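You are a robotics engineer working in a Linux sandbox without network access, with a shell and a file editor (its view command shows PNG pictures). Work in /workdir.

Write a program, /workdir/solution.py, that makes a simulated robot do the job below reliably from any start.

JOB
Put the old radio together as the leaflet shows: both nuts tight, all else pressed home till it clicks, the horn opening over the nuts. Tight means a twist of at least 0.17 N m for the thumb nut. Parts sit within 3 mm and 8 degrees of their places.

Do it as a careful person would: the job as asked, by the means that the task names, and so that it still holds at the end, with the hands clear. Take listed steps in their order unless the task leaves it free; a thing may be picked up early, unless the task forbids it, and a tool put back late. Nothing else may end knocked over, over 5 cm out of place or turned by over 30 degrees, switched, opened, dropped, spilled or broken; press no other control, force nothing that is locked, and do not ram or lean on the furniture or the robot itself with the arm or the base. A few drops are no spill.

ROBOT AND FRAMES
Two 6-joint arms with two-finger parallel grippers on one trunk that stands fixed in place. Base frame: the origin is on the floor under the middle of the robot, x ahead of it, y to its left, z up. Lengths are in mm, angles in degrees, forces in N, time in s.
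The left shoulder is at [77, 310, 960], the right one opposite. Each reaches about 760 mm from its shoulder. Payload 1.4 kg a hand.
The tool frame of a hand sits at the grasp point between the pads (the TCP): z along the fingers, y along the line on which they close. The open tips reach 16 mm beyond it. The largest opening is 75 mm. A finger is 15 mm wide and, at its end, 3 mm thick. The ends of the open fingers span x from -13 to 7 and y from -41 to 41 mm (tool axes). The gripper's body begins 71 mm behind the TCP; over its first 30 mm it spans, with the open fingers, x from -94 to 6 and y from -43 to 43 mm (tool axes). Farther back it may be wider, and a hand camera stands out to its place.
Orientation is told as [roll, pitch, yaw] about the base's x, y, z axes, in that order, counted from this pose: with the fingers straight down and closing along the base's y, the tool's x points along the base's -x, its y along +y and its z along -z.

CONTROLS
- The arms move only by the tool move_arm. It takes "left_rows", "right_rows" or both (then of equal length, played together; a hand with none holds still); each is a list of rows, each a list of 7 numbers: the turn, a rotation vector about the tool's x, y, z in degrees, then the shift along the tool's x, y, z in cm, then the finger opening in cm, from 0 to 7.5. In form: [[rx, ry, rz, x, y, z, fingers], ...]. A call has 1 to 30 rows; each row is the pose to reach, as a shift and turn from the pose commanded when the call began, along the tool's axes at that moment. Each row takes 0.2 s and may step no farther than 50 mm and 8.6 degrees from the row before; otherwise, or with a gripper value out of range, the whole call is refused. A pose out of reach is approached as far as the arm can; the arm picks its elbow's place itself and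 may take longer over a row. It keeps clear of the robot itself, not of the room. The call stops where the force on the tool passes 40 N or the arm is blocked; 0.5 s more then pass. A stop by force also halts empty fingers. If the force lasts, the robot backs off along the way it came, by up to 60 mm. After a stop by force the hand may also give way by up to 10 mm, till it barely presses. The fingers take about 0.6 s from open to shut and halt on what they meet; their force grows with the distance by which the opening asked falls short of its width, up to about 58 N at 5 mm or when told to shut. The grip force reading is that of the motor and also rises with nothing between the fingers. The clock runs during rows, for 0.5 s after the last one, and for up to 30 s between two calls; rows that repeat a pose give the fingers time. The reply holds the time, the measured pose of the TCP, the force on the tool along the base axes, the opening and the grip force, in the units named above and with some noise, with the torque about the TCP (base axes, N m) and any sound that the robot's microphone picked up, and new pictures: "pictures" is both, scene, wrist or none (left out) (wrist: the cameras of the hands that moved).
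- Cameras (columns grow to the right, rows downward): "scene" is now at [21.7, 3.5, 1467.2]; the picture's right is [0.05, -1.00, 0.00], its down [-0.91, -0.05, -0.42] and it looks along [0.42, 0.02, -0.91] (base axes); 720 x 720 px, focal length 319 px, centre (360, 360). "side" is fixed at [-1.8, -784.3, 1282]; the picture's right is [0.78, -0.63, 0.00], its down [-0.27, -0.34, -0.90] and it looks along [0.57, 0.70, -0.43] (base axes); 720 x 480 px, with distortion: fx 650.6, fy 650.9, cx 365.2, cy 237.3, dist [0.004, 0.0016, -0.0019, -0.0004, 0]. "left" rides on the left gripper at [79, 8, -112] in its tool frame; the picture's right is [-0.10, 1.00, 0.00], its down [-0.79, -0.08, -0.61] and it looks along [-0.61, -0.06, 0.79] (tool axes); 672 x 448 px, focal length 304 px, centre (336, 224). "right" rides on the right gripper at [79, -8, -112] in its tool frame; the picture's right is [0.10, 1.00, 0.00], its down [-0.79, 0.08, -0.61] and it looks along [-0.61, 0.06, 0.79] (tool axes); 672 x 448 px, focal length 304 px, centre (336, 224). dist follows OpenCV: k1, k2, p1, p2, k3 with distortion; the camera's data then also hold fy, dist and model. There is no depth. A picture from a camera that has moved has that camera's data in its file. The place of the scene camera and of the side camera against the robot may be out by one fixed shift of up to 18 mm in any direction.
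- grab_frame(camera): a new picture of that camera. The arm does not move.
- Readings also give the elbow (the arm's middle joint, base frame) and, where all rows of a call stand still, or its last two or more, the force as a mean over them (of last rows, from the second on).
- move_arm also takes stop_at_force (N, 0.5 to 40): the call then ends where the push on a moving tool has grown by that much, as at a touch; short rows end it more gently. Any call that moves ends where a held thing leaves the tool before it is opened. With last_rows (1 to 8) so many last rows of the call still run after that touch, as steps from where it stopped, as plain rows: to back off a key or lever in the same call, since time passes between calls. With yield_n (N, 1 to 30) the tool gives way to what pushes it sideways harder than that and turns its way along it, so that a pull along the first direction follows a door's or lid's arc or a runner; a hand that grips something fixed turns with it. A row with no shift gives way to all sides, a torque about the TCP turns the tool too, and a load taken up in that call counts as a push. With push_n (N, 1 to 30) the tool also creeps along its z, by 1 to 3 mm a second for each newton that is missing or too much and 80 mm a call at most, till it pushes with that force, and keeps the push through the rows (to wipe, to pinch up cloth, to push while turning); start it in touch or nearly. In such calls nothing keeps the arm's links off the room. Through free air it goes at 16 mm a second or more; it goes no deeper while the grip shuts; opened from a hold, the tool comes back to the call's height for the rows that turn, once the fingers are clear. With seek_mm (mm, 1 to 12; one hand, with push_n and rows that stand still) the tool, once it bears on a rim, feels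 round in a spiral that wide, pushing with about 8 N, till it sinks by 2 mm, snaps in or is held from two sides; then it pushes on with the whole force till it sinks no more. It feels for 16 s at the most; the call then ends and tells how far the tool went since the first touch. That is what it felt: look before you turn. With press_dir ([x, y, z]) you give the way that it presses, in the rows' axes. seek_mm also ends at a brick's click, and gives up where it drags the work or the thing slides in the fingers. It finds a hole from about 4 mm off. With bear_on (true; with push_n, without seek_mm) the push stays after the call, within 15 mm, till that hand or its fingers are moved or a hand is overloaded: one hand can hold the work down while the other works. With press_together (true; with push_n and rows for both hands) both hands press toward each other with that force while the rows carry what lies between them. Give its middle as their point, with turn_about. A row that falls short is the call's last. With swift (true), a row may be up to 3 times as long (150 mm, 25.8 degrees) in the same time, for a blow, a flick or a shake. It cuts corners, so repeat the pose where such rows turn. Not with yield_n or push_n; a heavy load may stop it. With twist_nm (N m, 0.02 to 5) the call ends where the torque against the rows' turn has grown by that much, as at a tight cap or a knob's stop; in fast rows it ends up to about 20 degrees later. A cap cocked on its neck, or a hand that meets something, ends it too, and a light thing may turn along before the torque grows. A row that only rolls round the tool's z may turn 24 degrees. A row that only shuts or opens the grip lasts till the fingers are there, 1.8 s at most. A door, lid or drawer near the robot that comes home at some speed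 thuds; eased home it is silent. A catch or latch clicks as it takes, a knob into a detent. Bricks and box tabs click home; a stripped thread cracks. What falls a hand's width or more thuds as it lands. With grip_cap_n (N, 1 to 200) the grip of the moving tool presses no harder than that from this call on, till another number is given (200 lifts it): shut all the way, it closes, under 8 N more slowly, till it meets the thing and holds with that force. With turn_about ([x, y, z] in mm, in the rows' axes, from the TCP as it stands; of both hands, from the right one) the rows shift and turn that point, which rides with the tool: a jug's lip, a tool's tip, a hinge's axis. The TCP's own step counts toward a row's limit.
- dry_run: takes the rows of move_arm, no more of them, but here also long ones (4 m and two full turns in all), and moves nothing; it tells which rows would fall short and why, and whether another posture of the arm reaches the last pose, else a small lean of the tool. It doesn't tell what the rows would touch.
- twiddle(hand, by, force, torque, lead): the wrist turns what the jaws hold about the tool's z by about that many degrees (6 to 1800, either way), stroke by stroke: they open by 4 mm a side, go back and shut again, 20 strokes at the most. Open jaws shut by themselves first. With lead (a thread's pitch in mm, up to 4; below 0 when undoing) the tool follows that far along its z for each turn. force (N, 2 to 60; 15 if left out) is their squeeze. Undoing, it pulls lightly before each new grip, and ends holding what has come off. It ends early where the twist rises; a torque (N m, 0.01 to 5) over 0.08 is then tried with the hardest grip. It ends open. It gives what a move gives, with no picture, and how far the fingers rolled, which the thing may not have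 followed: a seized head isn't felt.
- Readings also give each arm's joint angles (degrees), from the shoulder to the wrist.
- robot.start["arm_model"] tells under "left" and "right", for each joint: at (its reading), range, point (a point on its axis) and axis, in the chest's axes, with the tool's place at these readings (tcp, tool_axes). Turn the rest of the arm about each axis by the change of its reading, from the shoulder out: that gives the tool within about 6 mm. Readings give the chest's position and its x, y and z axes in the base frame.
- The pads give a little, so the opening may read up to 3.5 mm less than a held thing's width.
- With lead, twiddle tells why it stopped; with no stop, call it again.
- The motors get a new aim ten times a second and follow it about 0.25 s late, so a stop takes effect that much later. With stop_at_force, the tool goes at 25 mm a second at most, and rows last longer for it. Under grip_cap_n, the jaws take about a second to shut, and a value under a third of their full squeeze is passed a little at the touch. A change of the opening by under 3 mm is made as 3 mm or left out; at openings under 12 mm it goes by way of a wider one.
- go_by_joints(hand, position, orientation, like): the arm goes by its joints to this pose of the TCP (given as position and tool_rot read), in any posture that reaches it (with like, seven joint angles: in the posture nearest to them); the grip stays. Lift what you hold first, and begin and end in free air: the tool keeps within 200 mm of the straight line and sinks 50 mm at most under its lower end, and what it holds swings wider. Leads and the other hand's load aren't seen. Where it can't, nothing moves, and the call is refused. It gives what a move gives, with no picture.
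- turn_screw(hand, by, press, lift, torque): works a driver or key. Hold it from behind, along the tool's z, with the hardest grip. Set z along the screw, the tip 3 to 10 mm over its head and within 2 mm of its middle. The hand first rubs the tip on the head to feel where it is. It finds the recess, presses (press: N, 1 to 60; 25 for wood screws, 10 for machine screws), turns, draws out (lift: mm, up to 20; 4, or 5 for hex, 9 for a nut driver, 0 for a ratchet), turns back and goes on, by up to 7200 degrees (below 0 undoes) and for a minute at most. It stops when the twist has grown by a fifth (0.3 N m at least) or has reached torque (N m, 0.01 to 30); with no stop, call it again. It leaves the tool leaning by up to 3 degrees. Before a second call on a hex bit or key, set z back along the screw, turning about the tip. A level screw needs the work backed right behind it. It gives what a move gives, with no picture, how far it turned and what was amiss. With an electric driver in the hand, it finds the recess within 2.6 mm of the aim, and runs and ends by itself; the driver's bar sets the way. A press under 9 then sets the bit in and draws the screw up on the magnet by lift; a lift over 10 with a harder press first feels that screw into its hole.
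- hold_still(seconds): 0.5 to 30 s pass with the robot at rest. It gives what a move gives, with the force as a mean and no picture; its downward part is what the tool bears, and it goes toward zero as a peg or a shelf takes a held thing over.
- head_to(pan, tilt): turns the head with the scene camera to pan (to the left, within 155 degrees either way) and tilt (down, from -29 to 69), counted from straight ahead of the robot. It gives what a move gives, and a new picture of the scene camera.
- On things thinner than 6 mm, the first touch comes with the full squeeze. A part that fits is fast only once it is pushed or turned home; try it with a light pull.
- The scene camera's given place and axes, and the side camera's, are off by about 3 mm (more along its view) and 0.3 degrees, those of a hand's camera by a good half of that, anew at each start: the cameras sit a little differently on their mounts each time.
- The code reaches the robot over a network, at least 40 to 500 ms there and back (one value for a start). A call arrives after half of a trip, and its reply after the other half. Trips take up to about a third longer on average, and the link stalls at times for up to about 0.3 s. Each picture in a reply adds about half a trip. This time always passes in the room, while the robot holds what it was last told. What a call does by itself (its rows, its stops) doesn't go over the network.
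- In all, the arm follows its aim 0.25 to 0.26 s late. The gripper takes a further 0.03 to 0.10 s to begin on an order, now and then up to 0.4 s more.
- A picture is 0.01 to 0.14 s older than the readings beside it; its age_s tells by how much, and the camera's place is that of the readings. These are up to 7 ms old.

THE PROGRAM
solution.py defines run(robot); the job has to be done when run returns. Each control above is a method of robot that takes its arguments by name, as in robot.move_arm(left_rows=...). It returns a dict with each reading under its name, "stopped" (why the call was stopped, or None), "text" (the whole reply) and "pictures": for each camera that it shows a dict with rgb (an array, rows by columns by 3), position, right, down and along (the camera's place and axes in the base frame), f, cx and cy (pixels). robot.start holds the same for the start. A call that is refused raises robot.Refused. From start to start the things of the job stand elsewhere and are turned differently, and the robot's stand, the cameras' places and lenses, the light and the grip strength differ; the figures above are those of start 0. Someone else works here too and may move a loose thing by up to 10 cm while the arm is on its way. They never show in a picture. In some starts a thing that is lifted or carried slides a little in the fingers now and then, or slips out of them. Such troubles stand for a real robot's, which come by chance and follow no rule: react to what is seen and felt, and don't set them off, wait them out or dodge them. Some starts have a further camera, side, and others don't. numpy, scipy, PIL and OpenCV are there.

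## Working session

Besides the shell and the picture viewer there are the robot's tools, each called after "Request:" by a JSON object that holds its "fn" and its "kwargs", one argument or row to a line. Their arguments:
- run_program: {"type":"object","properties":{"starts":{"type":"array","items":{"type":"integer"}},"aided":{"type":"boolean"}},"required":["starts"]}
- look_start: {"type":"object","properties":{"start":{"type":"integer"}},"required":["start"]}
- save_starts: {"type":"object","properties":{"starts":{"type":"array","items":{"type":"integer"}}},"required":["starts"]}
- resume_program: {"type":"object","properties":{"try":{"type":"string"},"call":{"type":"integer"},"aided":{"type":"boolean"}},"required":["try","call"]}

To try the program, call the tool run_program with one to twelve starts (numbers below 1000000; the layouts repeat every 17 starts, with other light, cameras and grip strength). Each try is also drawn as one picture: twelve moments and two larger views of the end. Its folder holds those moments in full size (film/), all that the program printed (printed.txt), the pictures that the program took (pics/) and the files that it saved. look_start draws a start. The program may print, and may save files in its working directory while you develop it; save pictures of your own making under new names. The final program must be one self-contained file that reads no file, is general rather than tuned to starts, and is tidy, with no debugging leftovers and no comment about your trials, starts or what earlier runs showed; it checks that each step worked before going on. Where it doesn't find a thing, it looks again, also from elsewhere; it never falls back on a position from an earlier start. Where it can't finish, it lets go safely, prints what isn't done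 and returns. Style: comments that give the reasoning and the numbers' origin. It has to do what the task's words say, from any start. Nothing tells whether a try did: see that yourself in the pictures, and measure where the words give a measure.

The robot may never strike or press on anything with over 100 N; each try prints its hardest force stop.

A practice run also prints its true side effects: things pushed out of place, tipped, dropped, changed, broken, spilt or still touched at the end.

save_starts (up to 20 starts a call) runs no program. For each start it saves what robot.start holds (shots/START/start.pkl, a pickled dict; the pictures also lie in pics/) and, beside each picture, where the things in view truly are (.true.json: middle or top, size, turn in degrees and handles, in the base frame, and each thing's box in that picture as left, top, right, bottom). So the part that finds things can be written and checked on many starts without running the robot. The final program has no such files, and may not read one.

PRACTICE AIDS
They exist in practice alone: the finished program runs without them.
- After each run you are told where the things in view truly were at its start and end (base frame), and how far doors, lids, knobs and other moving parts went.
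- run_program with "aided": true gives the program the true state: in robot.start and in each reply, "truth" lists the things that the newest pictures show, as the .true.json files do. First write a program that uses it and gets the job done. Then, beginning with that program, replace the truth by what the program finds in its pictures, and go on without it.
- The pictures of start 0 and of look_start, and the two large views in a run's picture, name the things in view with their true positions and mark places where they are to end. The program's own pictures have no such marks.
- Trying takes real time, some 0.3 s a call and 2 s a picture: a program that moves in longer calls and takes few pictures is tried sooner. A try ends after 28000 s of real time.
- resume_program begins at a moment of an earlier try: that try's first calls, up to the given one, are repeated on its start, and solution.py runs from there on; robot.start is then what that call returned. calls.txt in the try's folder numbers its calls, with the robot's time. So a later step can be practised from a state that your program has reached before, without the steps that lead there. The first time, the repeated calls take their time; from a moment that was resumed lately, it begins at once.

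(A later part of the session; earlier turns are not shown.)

```bash
cd /workdir; cat src/f_plan.py src/g_work.py
```

```text
# ---------------------------------------------------------------------------------------------
# Planning: which hand takes a part how, whether it has to be laid down on the way, and by which
# route the arm goes. Costs are in no unit; laying a part down and taking it again counts 5.
# ---------------------------------------------------------------------------------------------

# The fingers open this much wider than the part, come from this far back along their own line,
# and a part is lifted or lowered straight by this much.
ROOM, STAND_OFF, LIFT = 14, 55, 35
# To let go of a part that sits in its place, less will do.
RELEASE = 6


def keep_sound_grips(kind):
    """Drops the grips in which, or on the way to which, the hand meets the part elsewhere."""
    def room(gaps, back):
        centres = carry(kind.grips @ shift(-back * Z), hand_at(gaps))
        near = kind.shape.quick_distance(centres.reshape(-1, 3)).reshape(centres.shape[:2])
        return (near - HAND_BALLS[:, 3]).min(1)

    sound = room(kind.widths + 1, 0) > -0.6
    for back in range(0, STAND_OFF, 9):
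        sound &= room(kind.widths + ROOM, back) > 2.5
    kind.grips, kind.widths, kind.costs = kind.grips[sound], kind.widths[sound], kind.costs[sound]


for _kind in set(PARTS):
    keep_sound_grips(_kind)


def squared(kind, T):
    """The same pose of a round part, spun so that its y axis is level if it lies."""
    if not kind.round or abs(T[2, 2]) > 0.9:
        return T
    return T @ turn(Z, np.degrees(np.arctan2(T[2, 1], T[2, 0])))


def reach_cost(arm, tools, back=STAND_OFF):
    """How hard it is for the arm to be at these poses, above them and back from them."""
    slack = np.min([arm.slack(arm.joints(T))
                    for T in (tools, shift(LIFT * Z) @ tools, tools @ shift(-back * Z))], 0)
    return np.where(slack > 0, 2.5 * np.exp(-np.maximum(slack, 0) / 6), np.inf)


def room_cost(bench, arm, thing, tools, widths, room, back, table_grace):
    """How near the hand comes to other things at these poses and on its way there and back."""
    stages = [(tools @ shift(-way * Z), widths + room, way / 8) for way in back * np.r_[0, 0.2, 0.5, 1]]
    stages += [(shift(way * Z) @ tools, widths, way / 8) for way in (0, LIFT / 2, LIFT)]
    near = np.min([bench.clearance(*arm.balls(arm.joints(T), gap), thing, table_grace) - spare
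                   for T, gap, spare in stages], 0)
    return np.where(near > 1, 8 / np.maximum(near, 1), np.inf)


def table_grips(kind, T, level):
    """The spins and grips by which a part that lies like T can be taken, with their costs."""
    spins, grips = grid(range(len(kind.spins)), range(len(kind.grips))).astype(int).T
    tools = T @ kind.spins[spins] @ kind.grips[grips]
    some = tools[:, 2, 2] < 0.2
    spins, grips, tools = spins[some], grips[some], tools[some]
    heights = carry(tools, hand_at(kind.widths[grips] + ROOM))[..., 2] - HAND_BALLS[:, 3] - level
    height, camera = heights.min(1), carry(tools, (79, 0, -112))[:, 2] - level
    # Pads that close aslant shove the part, and a camera near the table sees depths badly.
    costs = (np.minimum((tools[:, 2, 1] / 0.2) ** 2, 2.5) + np.maximum(90 - camera, 0) / 40
             + 4 / np.maximum(height, 1))
    return spins[height > 1], grips[height > 1], costs[height > 1]


class Stop:
    """A pose at which a part is taken or left, and for each hand and grip the best way to."""

    def __init__(self, T, grip_count):
        self.T, self.checked = T, False
        self.costs, self.spins = np.full((2, grip_count), np.inf), np.zeros((2, grip_count), int)

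    def note(self, hand, spins, grips, costs):
        self.costs[hand] = np.inf
        order = np.argsort(-costs)
        self.costs[hand, grips[order]], self.spins[hand, grips[order]] = costs[order], spins[order]


class Planner:
    def __init__(self, bench, arms):
        self.bench, self.arms, self.random = bench, arms, np.random.default_rng(0)

    def weigh(self, arm, thing, T, spins, grips, costs, room=ROOM, back=STAND_OFF):
        tools = T @ thing.kind.spins[spins] @ thing.kind.grips[grips]
        costs = costs + reach_cost(arm, tools, back)
        some = np.isfinite(costs)
        if some.any():
            costs[some] += room_cost(self.bench, arm, thing, tools[some],
                                     thing.kind.widths[grips[some]], room, back, 30 * (room == ROOM))
        return costs

    def on_table(self, thing, T):
        kind = thing.kind
        stop = Stop(squared(kind, T), len(kind.grips))
        spins, grips, costs = table_grips(kind, stop.T, self.bench.level(carry(T, kind.shape.middle)))
        for hand, arm in enumerate(self.arms):
            stop.note(hand, spins, grips, self.weigh(arm, thing, stop.T, spins, grips, costs))
        stop.checked = True
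        return stop

    def at_seat(self, thing, T):
        kind = thing.kind
        stop = Stop(T, len(kind.grips))
        spins, grips = grid(range(len(kind.spins)), range(len(kind.grips))).astype(int).T
        # The camera has to see the panel from above.
        camera = carry(T @ kind.spins[spins] @ kind.grips[grips], (79, 0, -112))[:, 2]
        camera = camera - self.bench.cabinet[2, 3]
        base = kind.costs[grips] + np.where(camera > 15, np.maximum(70 - camera, 0) / 30, np.inf)
        for hand, arm in enumerate(self.arms):
            if kind is NUT:
                costs = self.weigh(arm, thing, T, spins, grips, base, RELEASE, 0)
                costs = stroke_costs(costs.reshape(len(kind.spins), -1)).ravel()
            else:
                costs = self.weigh(arm, thing, T, spins, grips, base, RELEASE, 30)
            stop.note(hand, spins, grips, costs)
        return stop

    def spare_places(self, thing):
        """Stops on the free table, weighed by reach alone as yet."""
        bench, kind, stops = self.bench, thing.kind, []
        spots = grid(range(250, int(bench.wall), 40), range(-560, 561, 40), [bench.table])
        spots = spots[bench.inland(spots) > 45]
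        for rest in kind.rests[:kind.usual]:
            poses = (shift(spots)[:, None] @ kind.lying((0, 0, 0), 20, [rest])).reshape(-1, 4, 4)
            poses = poses @ inv(rest) @ squared(kind, rest)
            outline = kind.shape.sparse[::len(kind.shape.sparse) // 40 + 1]
            room = bench.clearance(carry(poses, outline), 0, thing, table_grace=99)
            poses, room = poses[room > 16], room[room > 16]
            spins, grips, base = table_grips(kind, squared(kind, rest), 0)
            least = np.full(len(kind.grips), np.inf)
            np.minimum.at(least, grips, base)
            spins, grips, base = [a[base < least[grips] + 0.3] for a in (spins, grips, base)]
            tools = poses[:, None] @ (kind.spins[spins] @ kind.grips[grips])
            new = [Stop(T, len(kind.grips)) for T in poses]
            for hand, arm in enumerate(self.arms):
                costs = base + reach_cost(arm, tools) + 30 / room[:, None]
                for stop, row in zip(new, costs):
                    stop.note(hand, spins, grips, row)
            stops += new
        return stops

    def next_move(self, thing, seat, shunned):
        """The first move of the cheapest way to the seat: hand, grip, from, to, whether final.

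        shunned: an extra cost for each hand and grip, for those that went wrong before.
        """
        first, last = self.on_table(thing, thing.T), self.at_seat(thing, seat)
        take, fit = first.costs + shunned, last.costs + shunned
        best, target = take + fit, last
        if best.min() > 9:
            stops = self.spare_places(thing)
            costs = np.array([stop.costs for stop in stops])
            for _ in range(200):
                # What it costs from each spare place on, directly or by way of one more.
                direct = (costs + fit).min((1, 2))
                onward = 5 + (costs + direct[:, None, None]).min(0)
                rest = np.minimum(direct, (costs + onward).min((1, 2)))
                total = take + 5 + costs + rest[:, None, None]
                k = total.min((1, 2)).argmin()
                if total[k].min() >= best.min():
                    break
                used = [k]
                if rest[k] < direct[k]:
                    hand, grip = np.unravel_index((costs[k] + onward).argmin(), onward.shape)
                    used.append((costs[:, hand, grip] + direct).argmin())
                if all(stops[i].checked for i in used):
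                    best, target = total[k], stops[k]
                    break
                for i in used:
                    if not stops[i].checked:
                        stops[i] = self.on_table(thing, stops[i].T)
                        costs[i] = np.maximum(costs[i], stops[i].costs)
        if not np.isfinite(best.min()):
            return None
        hand, grip = np.unravel_index(best.argmin(), best.shape)
        spins = thing.kind.spins
        TRACE("plan", thing, hand, grip, best.min(), take[hand, grip], target.costs[hand, grip], target is last)
        return (hand, grip, first.T @ spins[first.spins[hand, grip]],
                target.T @ spins[target.spins[hand, grip]], target is last)

    def route(self, arm, goal, spare=0):
        """Joint angles on a clear way to `goal`: the straight one, bent as little as needs be."""
        start = arm.q
        share = (1 - np.cos(np.linspace(0, np.pi, 36))) / 2
        straight = start + share[:, None] * (goal - start)
        waves = np.sin(np.pi * np.outer(share, (1, 2, 3))) / (1, 2, 4)

        def shortfall(paths):
            centres, radii = arm.balls(paths, arm.gap, arm.held is not None)
            room = self.bench.clearance(centres, radii + spare, arm.held)
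            gone = np.linalg.norm(centres - centres[:, :1], axis=-1).max(-1)
            left = np.linalg.norm(centres - centres[:, -1:], axis=-1).max(-1)
            # Near its ends the way need not be freer than they are.
            wanted = np.minimum(np.minimum(room[:, :1] + 0.12 * gone, room[:, -1:] + 0.12 * left), 24)
            slack = arm.slack(paths)
            tight = np.minimum(np.minimum(slack[:, :1], slack[:, -1:]), 2) - slack
            return np.maximum(wanted - 2 - room, 0).max(1) + np.maximum(tight, 0).max(1)

        bend, worst = np.zeros((3, 6)), shortfall(straight[None])[0]
        for attempt in range(25):
            if worst == 0:
                break
            bends = bend + self.random.normal(0, 1, (16, 3, 6)) * (4, 5, 5, 6, 6, 8)
            if attempt == 0:
                # Drawing back the shoulder and raising the forearm lifts the hand.
                bends[:] = 0
                bends[:, 0, 1:4] = grid((0, -6, -14, -26), (0, -6, -14, -26)) @ [[1, 0, 0.5], [0, 1, -0.5]]
            short = shortfall(straight + waves @ bends)
            k = np.argmin(short + 0.01 * np.abs(bends).sum((1, 2)))
            if short[k] < worst:
                bend, worst = bends[k], short[k]
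        if worst > 6:
            raise Setback("no clear way for the arm")
        return straight + waves @ bend


def stroke_costs(costs):
    """For a nut the costs by spin and grip go by how far the hand can then turn it clockwise."""
    free, run = np.isfinite(costs), np.zeros(costs.shape)
    worst, going = np.where(free, costs, 0), free
    for steps in range(1, 10):
        going = going & np.roll(free, steps, 0)
        run, worst = run + going, np.where(going, np.maximum(worst, np.roll(costs, steps, 0)), worst)
    return np.where(run >= 3, 0.3 * worst + 16 / np.maximum(run, 1), np.inf)


# ---------------------------------------------------------------------------------------------
# The work.
# ---------------------------------------------------------------------------------------------

class Worker:
    def __init__(self, robot):
        self.robot, self.bench = robot, Bench()
        self.arms = [Arm(robot, "left"), Arm(robot, "right")]
        self.planner = Planner(self.bench, self.arms)

    # ----- Getting ready

    def get_ready(self):
        for arm in self.arms:
            # The hands start high above the table and only draw farther off.
            arm.travel(np.linspace(arm.q, arm.parked, 30))
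        for pan, tilt in [(0, 56), (0, 45), (15, 62), (-15, 62)]:
            picture = self.robot.head_to(pan=pan, tilt=tilt)["pictures"]["scene"]
            if self.bench.first_sight(picture):
                break
        else:
            raise Setback("the cabinet is not to be seen")
        self.bench.survey(picture)
        TRACE("survey", self.bench, picture)
        for arm in self.arms:
            self.calibrate(arm)

    def calibration_views(self, arm):
        """Joint angles, well clear of everything, at which the hand's camera sees the cabinet."""
        yaw, tilt, lean, aside, far = self.planner.random.uniform(
            (-110, -50, -30, -80, 210), (110, 30, 30, 80, 340), (2500, 5)).T
        tools = turn(Z, yaw) @ turn(Y, tilt) @ turn(X, lean) @ FINGERS_DOWN
        # The cabinet is to show below the picture's middle, where the fingers do not hide it.
        sight = carry(tools, carry(turn(Y, -20), Z))
        tools[:, :3, 3] = (self.bench.cabinet[:3, 3] + np.outer(aside, Y) - sight * far[:, None]
                           - carry(tools, arm.mount[:3, 3]))
        q = arm.joints(tools[sight[:, 2] < -0.5])
        q = q[arm.slack(q) > 10]
        centres, radii = arm.balls(q, 75)
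        return q[self.bench.clearance(centres, radii + 25) > 25]

    def calibrate(self, arm):
        """Finds the joints' offsets and the camera's seat from views of the cabinet."""
        bench, views, sightings = self.bench, self.calibration_views(arm), []
        # The task's figures: joints up to 6 degrees off, the head camera up to 18 mm, a hand's
        # camera about 2 mm and 0.2 degrees. Play and sag blur each view by 0.15 degrees, 0.7 mm.
        spread, start = np.repeat([3.0, 12, 2, 0.2], (6, 3, 3, 3)), arm.errors.copy()
        blur = np.diag(np.repeat([0.15, 0.7], 3) ** 2)

        def miss(errors, q, camera):
            off = inv(arm.camera(q, errors)) @ camera
            return np.concatenate([turn_of(off), off[..., :3, 3]], -1)

        def misses(errors):
            return np.concatenate([(errors - start) / spread] + [
                root @ miss(errors, q, camera) for q, camera, root in sightings])

        unsure = np.diag(spread ** 2)
        for _ in range(16):
            slopes = np.stack([miss(arm.errors + 0.1 * step, views, arm.camera(views)) / 0.1
                               for step in np.eye(15)], -1)
            doubts = slopes @ unsure @ np.swapaxes(slopes, 1, 2)
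            # The view that tells the most is next, if it is not far to go.
            k = np.argmax(np.linalg.slogdet(doubts + blur)[1] - np.abs(views - arm.q).max(1) / 60)
            goal, views = views[k], views[np.abs(views - views[k]).max(1) > 12]
            degrees = np.clip(2 * np.sqrt(np.diag(doubts[k])[:3].max()), 0.6, 4.5)
            self.go(arm, goal, spare=5 * degrees)
            view = bench.look(arm)
            T, found, weight = bench.find_cabinet(view, arm, degrees)
            TRACE("calibration", view, CABINET, T, found, degrees)
            if found > 0.7:
                root = np.linalg.inv(np.linalg.cholesky(np.linalg.inv(weight) + blur))
                sightings.append((arm.q, bench.cabinet @ inv(T) @ view.T, root))
                solution = least_squares(misses, arm.errors, loss="soft_l1", f_scale=2)
                arm.errors, unsure = solution.x, np.linalg.inv(solution.jac.T @ solution.jac)
                TRACE("errors", arm, solution.fun[15:])
            if len(sightings) == 7:
                return
        if len(sightings) < 4:
            raise Setback(f"the {arm.name} hand's camera does not find the cabinet")

    # ----- Moving

    def go(self, arm, goal, spare=0):
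        """Takes the arm through free air to these joint angles, with the other out of the way."""
        for other in self.arms:
            if other is not arm:
                self.park(other)
        if not arm.travel(self.planner.route(arm, goal, spare)):
            raise Setback("the arm met something on its way")

    def park(self, arm):
        if np.abs(arm.q - arm.parked).max() > 3:
            arm.travel(self.planner.route(arm, arm.parked))

    def survey(self):
        for arm in self.arms:
            self.park(arm)
        picture = self.robot.grab_frame(camera="scene")["pictures"]["scene"]
        self.bench.survey(picture)
        TRACE("survey", self.bench, picture)

    # ----- Taking and laying down

    def take(self, arm, thing, grip, start):
        """Picks a thing up. Tells False if it lies otherwise than planned, so as to plan anew."""
        bench, kind = self.bench, thing.kind
        width, planned = kind.widths[grip], start @ kind.grips[grip]
        thing.T, arm.gap = start, width + ROOM
        self.go(arm, arm.joints(planned @ shift(-STAND_OFF * Z)))
        if not bench.find_loose(bench.look(arm), arm, thing, 20):
            thing.T = None
            raise Setback("it is not where it was")
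        aim = thing.T @ kind.grips[grip]
        off = inv(planned) @ aim
        TRACE("take", thing, off)
        if np.linalg.norm(off[:3, 3]) > 10 or np.linalg.norm(turn_of(off)) > 12:
            return False
        if not arm.straight(aim @ shift(-0.6 * STAND_OFF * Z), aim):
            raise Setback("the fingers met something")
        bench.find_loose(bench.look(arm), arm, thing, 4)
        aim = thing.T @ kind.grips[grip]
        TRACE("at grip", thing, inv(arm.tool()) @ aim)
        if np.linalg.norm((inv(arm.tool()) @ aim)[:3, 3]) > 2:
            arm.straight(aim)
        # The pads bring it to their middle and square to them; the rest of the miss remains.
        off = inv(arm.tool()) @ aim
        arm.fingers(0)
        TRACE("gripped", arm, thing, width, off)
        if not -5 < arm.opening - width < 3:
            raise Setback("the fingers did not close on it as they should")
        arm.grip = shift(off[:3, 3] * (1, 0, 1)) @ turn(Y, turn_of(off)[1]) @ inv(kind.grips[grip])
        arm.held, thing.T = thing, None
        arm.straight(shift(LIFT * Z) @ arm.tool(), speed=0.4)
        return True

    def check_hold(self, arm, view):
        if self.bench.find_held(view, arm) < 0.3 and arm.opening < 8:
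            arm.held = None
            raise Setback("it slipped out of the fingers")

    def lay_down(self, arm, end):
        thing = arm.held
        self.go(arm, arm.joints(shift(LIFT * Z) @ end @ inv(arm.grip)))
        self.check_hold(arm, self.bench.look(arm))
        arm.straight(end @ inv(arm.grip), speed=0.25, free=False)
        TRACE("laid", arm, arm.tool() @ arm.grip @ inv(end), arm.command - arm.q)
        self.let_go(arm, ROOM)
        thing.T = end
        arm.straight(arm.tool() @ shift(-STAND_OFF * Z), speed=0.4)

    def let_go(self, arm, room):
        arm.fingers(arm.opening + 2 + room)
        arm.held = None

    # ----- Fitting

    def line_up(self, arm, place, height):
        """Brings the held part to about this height over its place. Gives that place as seen."""
        for _ in range(4):
            view = self.bench.look(arm)
            self.check_hold(arm, view)
            cabinet = self.bench.find_socket(view, arm, place[:3, 3])
            if cabinet is None:
                raise Setback("its place is not to be seen")
            seat = cabinet @ place
            miss = inv(shift(height * Z) @ seat) @ arm.tool() @ arm.grip
            TRACE("line up", arm, miss, inv(self.bench.cabinet @ place) @ seat)
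            if np.linalg.norm(miss[:3, 3]) < 3 and np.linalg.norm(turn_of(miss)) < 2:
                break
            arm.straight(shift(height * Z) @ seat @ inv(arm.grip))
        return seat

    def offset(self, arm, seat):
        """How far the held part is from its seat, in the base's axes."""
        return (arm.tool() @ arm.grip)[:3, 3] - seat[:3, 3]

    def feel_in(self, arm, seat, rim, short, aside, sway=1.5, deep=6):
        """Lowers the part past the rim, swaying. Gives where it got to, from its seat."""
        ahead = unit((seat[:3, 3] - arm.links(arm.q)[1][:3, 3]) * (1, 1, 0))
        side, rows = np.cross(Z, ahead), np.arange(14)
        heights = np.r_[rim + 2, np.linspace(rim + 1.5, rim - deep, 12), rim - deep]
        sways = aside + sway * np.sin(np.pi / 2.5 * (rows - 1)) * (rows > 0) * (rows < 12)
        moves = np.outer(heights, Z) + np.outer(sways, side) - short * ahead
        arm.follow(arm.reaching(shift(moves) @ seat @ inv(arm.grip)), free=False)
        off = self.offset(arm, seat)
        return np.array([off @ ahead, off @ side, off[2]])

    def push(self, arm, seat, force, ahead=0):
        """Pushes the held part down with this force, keeping it upright."""
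        at = (arm.tool() @ arm.grip)[:3, 3] - ahead * Z
        return arm.bear(pose(seat[:3, :3], at) @ inv(arm.grip), at, force)
```

```bash
cd /workdir; cat dev/x3.py src/z_debug.py dev/build.sh
```

```text
def readings(w, arm, seat, tag):
    r = arm.reply
    say("   ", tag, "h", w.offset(arm, seat), "F", r.get(arm.name + "_mean force", r[arm.name + "_ft_force"]), "T", r[arm.name + "_wrist_torque"], "lag", arm.command - arm.q, "gap", arm.opening, "t", r["t"], r.get("heard", ""))


def truth(w, word):
    return [(t.get("middle"), t.get("turn", t.get("turned"))) for t in w.robot.last.get("truth", []) if word in t["name"]]


def screw(w, arm, thing, seat, cap, strokes):
    b = w.bench
    part = pose(seat[:3, :3], (arm.tool() @ arm.grip)[:3, 3])
    angles = np.arange(0, -181, -5.)
    low = pose(seat[:3, :3], seat[:3, 3] + 2 * Z)
    q = arm.joints(low @ turn(Z, angles) @ inv(arm.grip))
    ok = (arm.slack(q) > 0) & (b.clearance(*arm.balls(q, 31), thing) > -1)
    span = -angles[np.argmin(np.r_[ok, False]) - 1]
    say("span", span, "tilt", angle(arm.tool()[:3, 2], -Z), "slack", arm.slack(q)[::3], "room", b.clearance(*arm.balls(q, 31), thing)[::3])
    n = int(np.ceil(span / 14))
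    share = np.r_[0, np.cumsum(np.r_[0.5, np.ones(n - 1), 0.5])] / n
    for k in range(strokes):
        at = part[:3, 3]
        path = arm.joints(part @ turn(Z, -span * share) @ inv(arm.grip))
        wound = path - np.array([(3 if k < 4 else 1) * arm.levers(p, at)[:, 2] for p in path]) / STIFFNESS
        if k:
            back = path[::-1]
            rows = np.vstack([path[-1], path[-1], back[1:], path[0], path[0], wound, wound[-1]])
            gaps = np.r_[0, np.full(len(back) + 1, 31), np.zeros(len(wound) + 2)]
            if len(rows) > 30:
                m = len(back) + 2
                arm.play(rows[:m], gaps[:m], swift=True)
                rows, gaps = rows[m:], gaps[m:]
        else:
            rows, gaps = np.vstack([wound, wound[-1]]), np.zeros(len(wound) + 1)
        arm.aim = path[-1]
        arm.play(rows, gaps, swift=True, grip_cap_n=cap)
        readings(w, arm, seat, "stroke %d twist %.2f grip %.0f" % (k, arm.twist(at), arm.reply[arm.name + "_grasp_force"]))
        if k % 3 == 0 or arm.twist(at) > 0.15:
            view = b.look(arm)
            T, found, _ = view.fit(NUT.shape, arm.tool() @ arm.grip, seat, (1, 1, 1, 2, 2, 4), (3, 3, 2, 2, 1, 1, 1))
            TRACE("seated", view, NUT.shape, T, found)
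            say("     nut", T[:3, 3] - seat[:3, 3], truth(w, "nut"))
        if arm.twist(at) > 0.15:
            tight = getattr(thing, "tight", 0) + 1
            thing.tight = tight
            if tight >= 2:
                if cap >= w.top_cap:
                    break
                cap = cap + 14
        part = pose(seat[:3, :3], np.r_[part[:2, 3], max(part[2, 3] - 0.35, seat[2, 3] + 1)])
    arm.play(np.tile(arm.q, (2, 1)), grip_cap_n=200)


def run(robot):
    w = Worker(Spy(robot))
    start = int(os.getcwd().split("start")[-1]) if "start" in os.getcwd() else 8
    w.get_ready()
    keep_state(w, "ready")
    b = w.bench
    todo = {8: [(0, 1), (1, 1), (2, 0)], 5: [(3, 1), (4, 0), (5, 1), (7, 0)], 0: [(10, 1), (6, 0), (11, 1)], 3: [(11, 0), (9, 0), (8, 0), (10, 0)]}[start]
    for n, pecks in todo:
        thing = b.things[n]
        try:
            for k in range(6):
                m = w.planner.next_move(thing, b.cabinet @ SEATS[n], 0)
                if m is None:
                    say("no plan")
                    break
                hand, grip, begin, end, final = m
                arm = w.arms[hand]
                if not w.take(arm, thing, grip, begin):
                    continue
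                if not final:
                    w.lay_down(arm, end)
                    continue
                place, rim = inv(b.cabinet) @ end, DEPTHS[n]
                w.go(arm, arm.joints(shift((rim + 12) * Z) @ end @ inv(arm.grip)))
                seat = w.line_up(arm, place, rim + 3)
                keep_state(w, "lined%d" % n)
                say("tilt", angle(arm.tool()[:3, 2], -Z), "lever", (seat[:3, 3] - arm.links(arm.q)[1][:3, 3]))
                tries = [(-2.5, 0), (2.5, 0), (4.5, 0), (0.7, 2.5), (0.7, -2.5)] * pecks + [(0.7, 0), (2.5, 0), (1, 1.5), (1, -1.5)]
                for i, (short, aside) in enumerate(tries):
                    off = w.feel_in(arm, seat, rim, short, aside, deep=4 if thing.kind is NUT else 6)
                    say("   peck", short, aside, "->", off - rim * Z, "lag", arm.command - arm.q, arm.reply[arm.name + "_ft_force"])
                    inside = off[2] < rim - 3 or (thing.kind is NUT and np.linalg.norm(off[:2]) < 1.2)
                    if i >= 5 * pecks and inside:
                        break
                    arm.straight(shift((rim + 3) * Z) @ seat @ inv(arm.grip))
                    if i == 5 * pecks - 1:
                        seat = w.line_up(arm, place, rim + 3)
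                keep_state(w, "in%d" % n)
                if thing.kind is NUT:
                    w.top_cap = 14 if n == 1 else 50
                    screw(w, arm, thing, seat, 14, 24)
                else:
                    for force in (2, 4, 8, 12, 16, 20, 25, 30):
                        w.push(arm, seat, force, np.clip(w.offset(arm, seat)[2], 0, 8 if force < 5 else 3))
                        readings(w, arm, seat, "pushed %d" % force)
                        if arm.reply.get("heard") or np.linalg.norm(w.offset(arm, seat)[:2]) > 6:
                            break
                    for force in (3, 1):
                        w.push(arm, seat, force)
                        readings(w, arm, seat, "eased %d" % force)
                view = b.look(arm)
                b.find_held(view, arm)
                cab = b.find_socket(view, arm, place[:3, 3])
                if cab is not None:
                    TRACE("rel held", inv(cab @ place) @ arm.tool() @ arm.grip)
                w.let_go(arm, RELEASE)
                readings(w, arm, seat, "opened")
                arm.straight(arm.tool() @ shift(-30 * Z))
                view = b.look(arm)
                T, found, _ = view.fit(thing.kind.shape, seat, seat, (2, 2, 2, 2, 2, 4), (3, 3, 2, 2, 1, 1, 1))
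                TRACE("seated", view, thing.kind.shape, T, found)
                thing.place = place
                cab = b.find_socket(view, arm, place[:3, 3])
                if cab is not None:
                    TRACE("rel", inv(cab @ place) @ T)
                break
        except Setback as e:
            say("SETBACK", e)
            if arm.held:
                break
            w.survey()
    for arm in w.arms:
        w.park(arm)


import os, pickle, time
np.set_printoptions(precision=1, suppress=True, linewidth=200)
_LOG = open("log.txt", "a")
_N = [0]


def say(*a):
    print("%6.1f" % (time.time() - _T0[0]), *a, file=_LOG, flush=True)


_T0 = [time.time()]


def _six(T):
    return "%s %s" % (T[:3, 3], turn_of(T))


def _overlay(view, items, name, text="", pad=25, size=(420, 320), flip=True):
    im = np.clip(view.rgb, 0, 255).astype(np.uint8)
    im[view.free == 0] = im[view.free == 0] * .75 + (0, 0, 40)
    uv = np.vstack([view.project(carry(T, s.edges(carry(inv(T), view.eye))[0]))[0] for s, T in items] + [np.zeros((0, 2))])
    wh = np.array(im.shape[1::-1])
    uv = uv[((uv >= 0) & (uv < wh)).all(1)]
    lo, hi = (np.zeros(2, int), wh) if len(uv) == 0 else (np.clip(uv.min(0) - pad, 0, wh - 20).astype(int), (uv.max(0) + pad).astype(int))
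    im = im[lo[1]:hi[1], lo[0]:hi[0]]
    k = min(size[0] / im.shape[1], size[1] / im.shape[0])
    im = cv2.resize(im, None, fx=k, fy=k, interpolation=cv2.INTER_CUBIC)
    for a in np.round((uv - lo + .5) * k - .5).astype(int):
        if 0 <= a[0] < im.shape[1] and 0 <= a[1] < im.shape[0]:
            im[a[1]:a[1] + 1 + (k > 2), a[0]:a[0] + 1 + (k > 2)] = (0, 255, 255)
    im = np.ascontiguousarray(im[::-1, ::-1] if flip else im)
    _N[0] += 1
    cv2.putText(im, "%d %s %s" % (_N[0], name, text), (3, 13), 0, .45, (255, 255, 0), 1, cv2.LINE_AA)
    os.makedirs("o", exist_ok=True)
    cv2.imwrite("o/%04d_%s.jpg" % (_N[0], name), im[:, :, ::-1], [1, 92])
    return "#%d" % _N[0]


def TRACE(what, *a):
    if what in ("socket", "loose", "held", "calibration", "seated"):
        text = " ".join("%.2f" % x for x in a[3:])
        say("  ", what, _overlay(a[0], [a[1:3]], what, text), text, a[2][:3, 3], "z", np.round(a[2][:3, 2], 2).tolist())
    elif what == "survey":
        view = View(a[1])
        view.T = a[0].head_error @ view.T
        say(what, _overlay(view, a[0].standing(), what, size=(1100, 500), flip=False), "cabinet", _six(a[0].cabinet),
            [t.kind.name for t in a[0].things if t.T is None and t.place is None])
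    elif what == "creep":
        D = inv(a[0].camera(a[0].q, np.zeros(15))) @ View(a[1]).T
        say("   creep", np.round(D[:3, 3], 2).tolist(), np.round(turn_of(D), 2).tolist(), "lead", np.round(a[0].lead, 2).tolist())
    elif what == "errors":
        say("  ", what, a[0].name, a[0].errors, "rms %.2f" % np.sqrt(np.mean(a[1] ** 2)))
    elif what == "plan":
        G = a[0].kind.grips[a[2]]
        say("PLAN", a[0].kind.name, "LR"[a[1]], "grip", a[2], "at", G[:3, 3], "z", np.round(G[:3, 2], 2).tolist(), "cost %.1f take %.1f put %.1f" % a[3:6], "final" if a[6] else "spare")
    else:
        say(" ", what, *[_six(x) if isinstance(x, np.ndarray) and x.shape == (4, 4) else "%s gap %.1f" % (x.name, x.opening) if isinstance(x, Arm)
                         else x.kind.name if isinstance(x, Thing) else "%.2f" % x if isinstance(x, float) else x for x in a])


class Spy:
    """Logs every call and keeps the pictures' data."""

    def __init__(self, robot):
        self.robot, self.start, self.Refused, self.n, self.last = robot, robot.start, robot.Refused, 0, robot.start
        self.calls = open("replies.txt", "a")

    def __getattr__(self, name):
        def call(**kw):
            r = self.last = getattr(self.robot, name)(**kw)
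            self.n += 1
            opts = {k: (len(v) if k.endswith("rows") and isinstance(v, list) else np.round(v, 2).tolist() if isinstance(v, list) else v) for k, v in kw.items()}
            print("=== %d %s %s\n%s" % (self.n, name, opts, r["text"]), file=self.calls, flush=True)
            if r.get("stopped"):
                say("  call", self.n, "STOPPED", r["stopped"])
            return r
        return call


def keep_state(w, name):
    state = dict(bench={k: v for k, v in vars(w.bench).items() if k != "things"}, things=[(t.T, t.place) for t in w.bench.things],
                 arms=[dict(errors=a.errors, gap=a.gap, aim=a.aim, command=a.command, wood=a.wood, grip=a.grip, held=w.bench.things.index(a.held) if a.held else None) for a in w.arms])
    pickle.dump(state, open("state_%s.pkl" % name, "wb"))
    say("STATE", name, "call", w.robot.n)


def load_state(w, path):
    state = pickle.load(open(path, "rb"))
    vars(w.bench).update(state["bench"])
    for t, (T, place) in zip(w.bench.things, state["things"]):
        t.T, t.place = T, place
    for a, s in zip(w.arms, state["arms"]):
        vars(a).update(s, held=None if s["held"] is None else w.bench.things[s["held"]])
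#!/bin/bash
# build.sh [experiment file]  : debug build;   build.sh final : tidy build
cd /workdir
if [ "$1" = final ]; then cat src/[a-y]_*.py | grep -v '^ *TRACE(' > solution.py
else cat src/[a-y]_*.py src/z_debug.py $1 > solution.py; fi
python -m py_compile solution.py && rm -rf __pycache__ && wc -l solution.py
```

```bash
cd /workdir/runs; grep -v "calibration\|errors\|held #\|socket #" 012_start5/log.txt | cut -c1-215
```

```text
  20.3 survey #1 cabinet [534.1 -93.  810.1] [ 0.  -0.   0.1] []
 104.8 STATE ready call 32
 104.9 PLAN brown knob R grip 14 at [ 7.3 -0.  19.6] z [-0.64, 0.0, -0.77] cost 2.3 take 1.0 put 1.3 final
 112.8    loose #16 0.95 0.30 [ 356.9 -492.4  746.9] z [0.01, 0.0, 1.0]
 112.8    loose #17 0.96 0.31 [ 356.9 -492.4  747. ] z [0.01, 0.0, 1.0]
 112.8    loose #18 0.95 0.27 [ 356.7 -492.6  751. ] z [-0.02, -0.02, -1.0]
 112.9    loose #19 0.30 0.26 [ 345.6 -492.4  778.3] z [0.84, 0.06, -0.54]
 112.9    loose #20 0.22 0.31 [ 358.9 -495.4  774.5] z [-0.85, 0.22, -0.48]
 113.0    loose #21 0.27 0.43 [ 364.3 -480.9  756.7] z [-0.45, -0.69, -0.57]
 113.0    loose #22 0.28 0.40 [ 357.9 -479.3  760.7] z [-0.05, -0.83, -0.56]
 113.2    loose #23 0.36 0.42 [ 363.9 -477.1  749. ] z [-0.37, -0.86, -0.35]
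 113.2 SETBACK it is not where it was
 121.5 survey #24 cabinet [534.1 -93.  810.1] [ 0.  -0.   0.1] []
 121.5 PLAN cream knob R grip 12 at [ 0.4 -0.  23.2] z [0.17, -0.0, -0.98] cost 2.2 take 1.0 put 1.3 final
 128.0    loose #25 0.74 0.81 [ 461.2 -537.4  747.2] z [-0.01, 0.01, 1.0]
 128.0   take cream knob [ 3.4 -3.4 -1.7] [-0.1 -0.7 -0. ]
 131.5    loose #26 0.75 0.47 [ 460.1 -537.2  747.1] z [-0.0, 0.01, 1.0]
 131.5   at grip cream knob [ 0.8 -0.4  0.3] [0.4 0.3 0.1]
 133.6   gripped right gap 23.2 cream knob 24.80 [ 0.8 -0.4  0.3] [0.4 0.3 0.1]
 145.3   line up right gap 23.2 [-1.5 -0.2  9.6] [-0.7  0.8 -0. ] [ 0.1 -0.1  0.1] [0.1 0.1 0.1]
 150.7   line up right gap 23.2 [1.3 0.3 0.3] [-0.5  0.4  0.1] [ 0.4 -0.8  0.8] [ 0.1 -0.1  0. ]
 150.7 STATE lined4 call 47
 150.7 tilt 11.044916901831472 lever [  -0.4    3.2 -283.5]
 156.5    peck 0.7 0 -> [ 0.  -0.2 -1.7] lag [ 0.1  0.7 -0.1 -0.2 -0.  -0.1] [4.1, 1.7, 8.5]
 163.4    peck 2.5 0 -> [-2.   0.1 -2. ] lag [ 0.   0.6  0.1 -0.3 -0.2  0.1] [5.1, 1.9, 10.6]
 169.7    peck 1 1.5 -> [-0.2  1.3 -8.3] lag [ 0.  -0.2  0.1  0.2 -0.2 -0.1] [3.3, 0.7, 0.9]
 169.7 STATE in4 call 52
 171.7     pushed 2 h [-1.8  0.8  0.9] F [-2.4, -1.1, 3.3] T [0.02, 0.03, 0.05] lag [-0.   0.   0.4 -0.4 -0.  -0.3] gap 23.2 t 130.3 
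 173.7     pushed 4 h [-2.   1.1  0.6] F [5.6, 2.2, 7.3] T [-0.03, 0.07, 0.02] lag [-0.   0.2  0.3 -0.2 -0.1 -0.2] gap 23.2 t 131.8 
 176.8     pushed 8 h [-2.3  1.3 -0. ] F [3.5, 1.3, 9.4] T [-0.03, 0.03, -0.02] lag [-0.   0.2  0.8 -0.3 -0.2 -0.2] gap 23.2 t 133.3 
 179.6     pushed 12 h [-2.6  1.1 -0.5] F [-1.9, -0.8, 10.5] T [0.0, 0.02, 0.02] lag [-0.   0.3  1.1 -0.4 -0.2 -0.2] gap 23.2 t 134.8 
 181.8     pushed 16 h [-2.7  0.5 -1.4] F [1.3, 0.4, 14.3] T [0.0, 0.0, 0.01] lag [ 0.1  0.6  1.2 -0.2 -0.3 -0.1] gap 23.2 t 136.3 
 184.2     pushed 20 h [-2.4  0.6 -2.9] F [-2.1, -1.1, 16.9] T [0.03, -0.05, 0.02] lag [-0.   0.8  1.4  0.  -0.3 -0.2] gap 23.2 t 137.8 snap
 186.4     eased 3 h [-1.4  0.9 -1. ] F [3.8, 2.4, 7.6] T [-0.04, 0.02, 0.01] lag [-0.   0.2  0.6 -0.3  0.1 -0.1] gap 23.2 t 139.3 
 189.7     eased 1 h [-0.9  0.8 -0.2] F [-6.8, -1.9, 2.2] T [0.04, -0.04, 0.02] lag [ 0.  -0.1  0.5 -0.4  0.1 -0.1] gap 23.2 t 140.8 
 191.2   rel held [ 0.4 -0.1  0.3] [ 0.1  0.2 -0.3]
 193.5     opened h [-0.2  1.1 -0.3] F [1.21, 0.49, 0.72] T [-0.01, 0.01, 0.02] lag [ 0.   0.   0.3 -0.2  0.1 -0.1] gap 31.2 t 142.9 
 195.8    seated #33 0.74 [ 492.5 -122.6  812.4] z [-0.02, -0.01, 1.0]
 195.9   rel [ 0.  -0.1  1.4] [ 0.3 -1.4 -0.1]
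 196.0 PLAN red valve L grip 24 at [ 3.5 -0.  51. ] z [-0.87, 0.0, -0.5] cost 2.6 take 1.6 put 0.9 final
 203.2    loose #35 0.90 0.86 [632.7 167.4 757.1] z [-0.94, -0.33, 0.09]
 203.2   take red valve [0.8 1.  1.7] [-0.1 -0.2 -0.1]
 205.8    loose #36 0.48 0.65 [626.7 166.5 761.2] z [-0.94, -0.33, 0.06]
 205.8   at grip red valve [ 4.9 -0.7 -5.3] [ 0.3 -1.3  0.2]
 208.5   gripped left gap 31.8 red valve 33.00 [-0.9 -0.3 -1.3] [-0.3 -0.5 -0.4]
 215.9   line up left gap 31.8 [2.6 0.5 0.1] [-0.1 -3.4 -0.3] [ 0.1 -0.4  0.5] [-0.3 -0.   0.2]
 219.5   line up left gap 31.8 [24.2 -3.   6.2] [ -0.8 -18.8  -0.6] [ 0.1 -0.3  0.3] [-0.3 -0.1  0.2]
 219.5 SETBACK the way is out of reach
```

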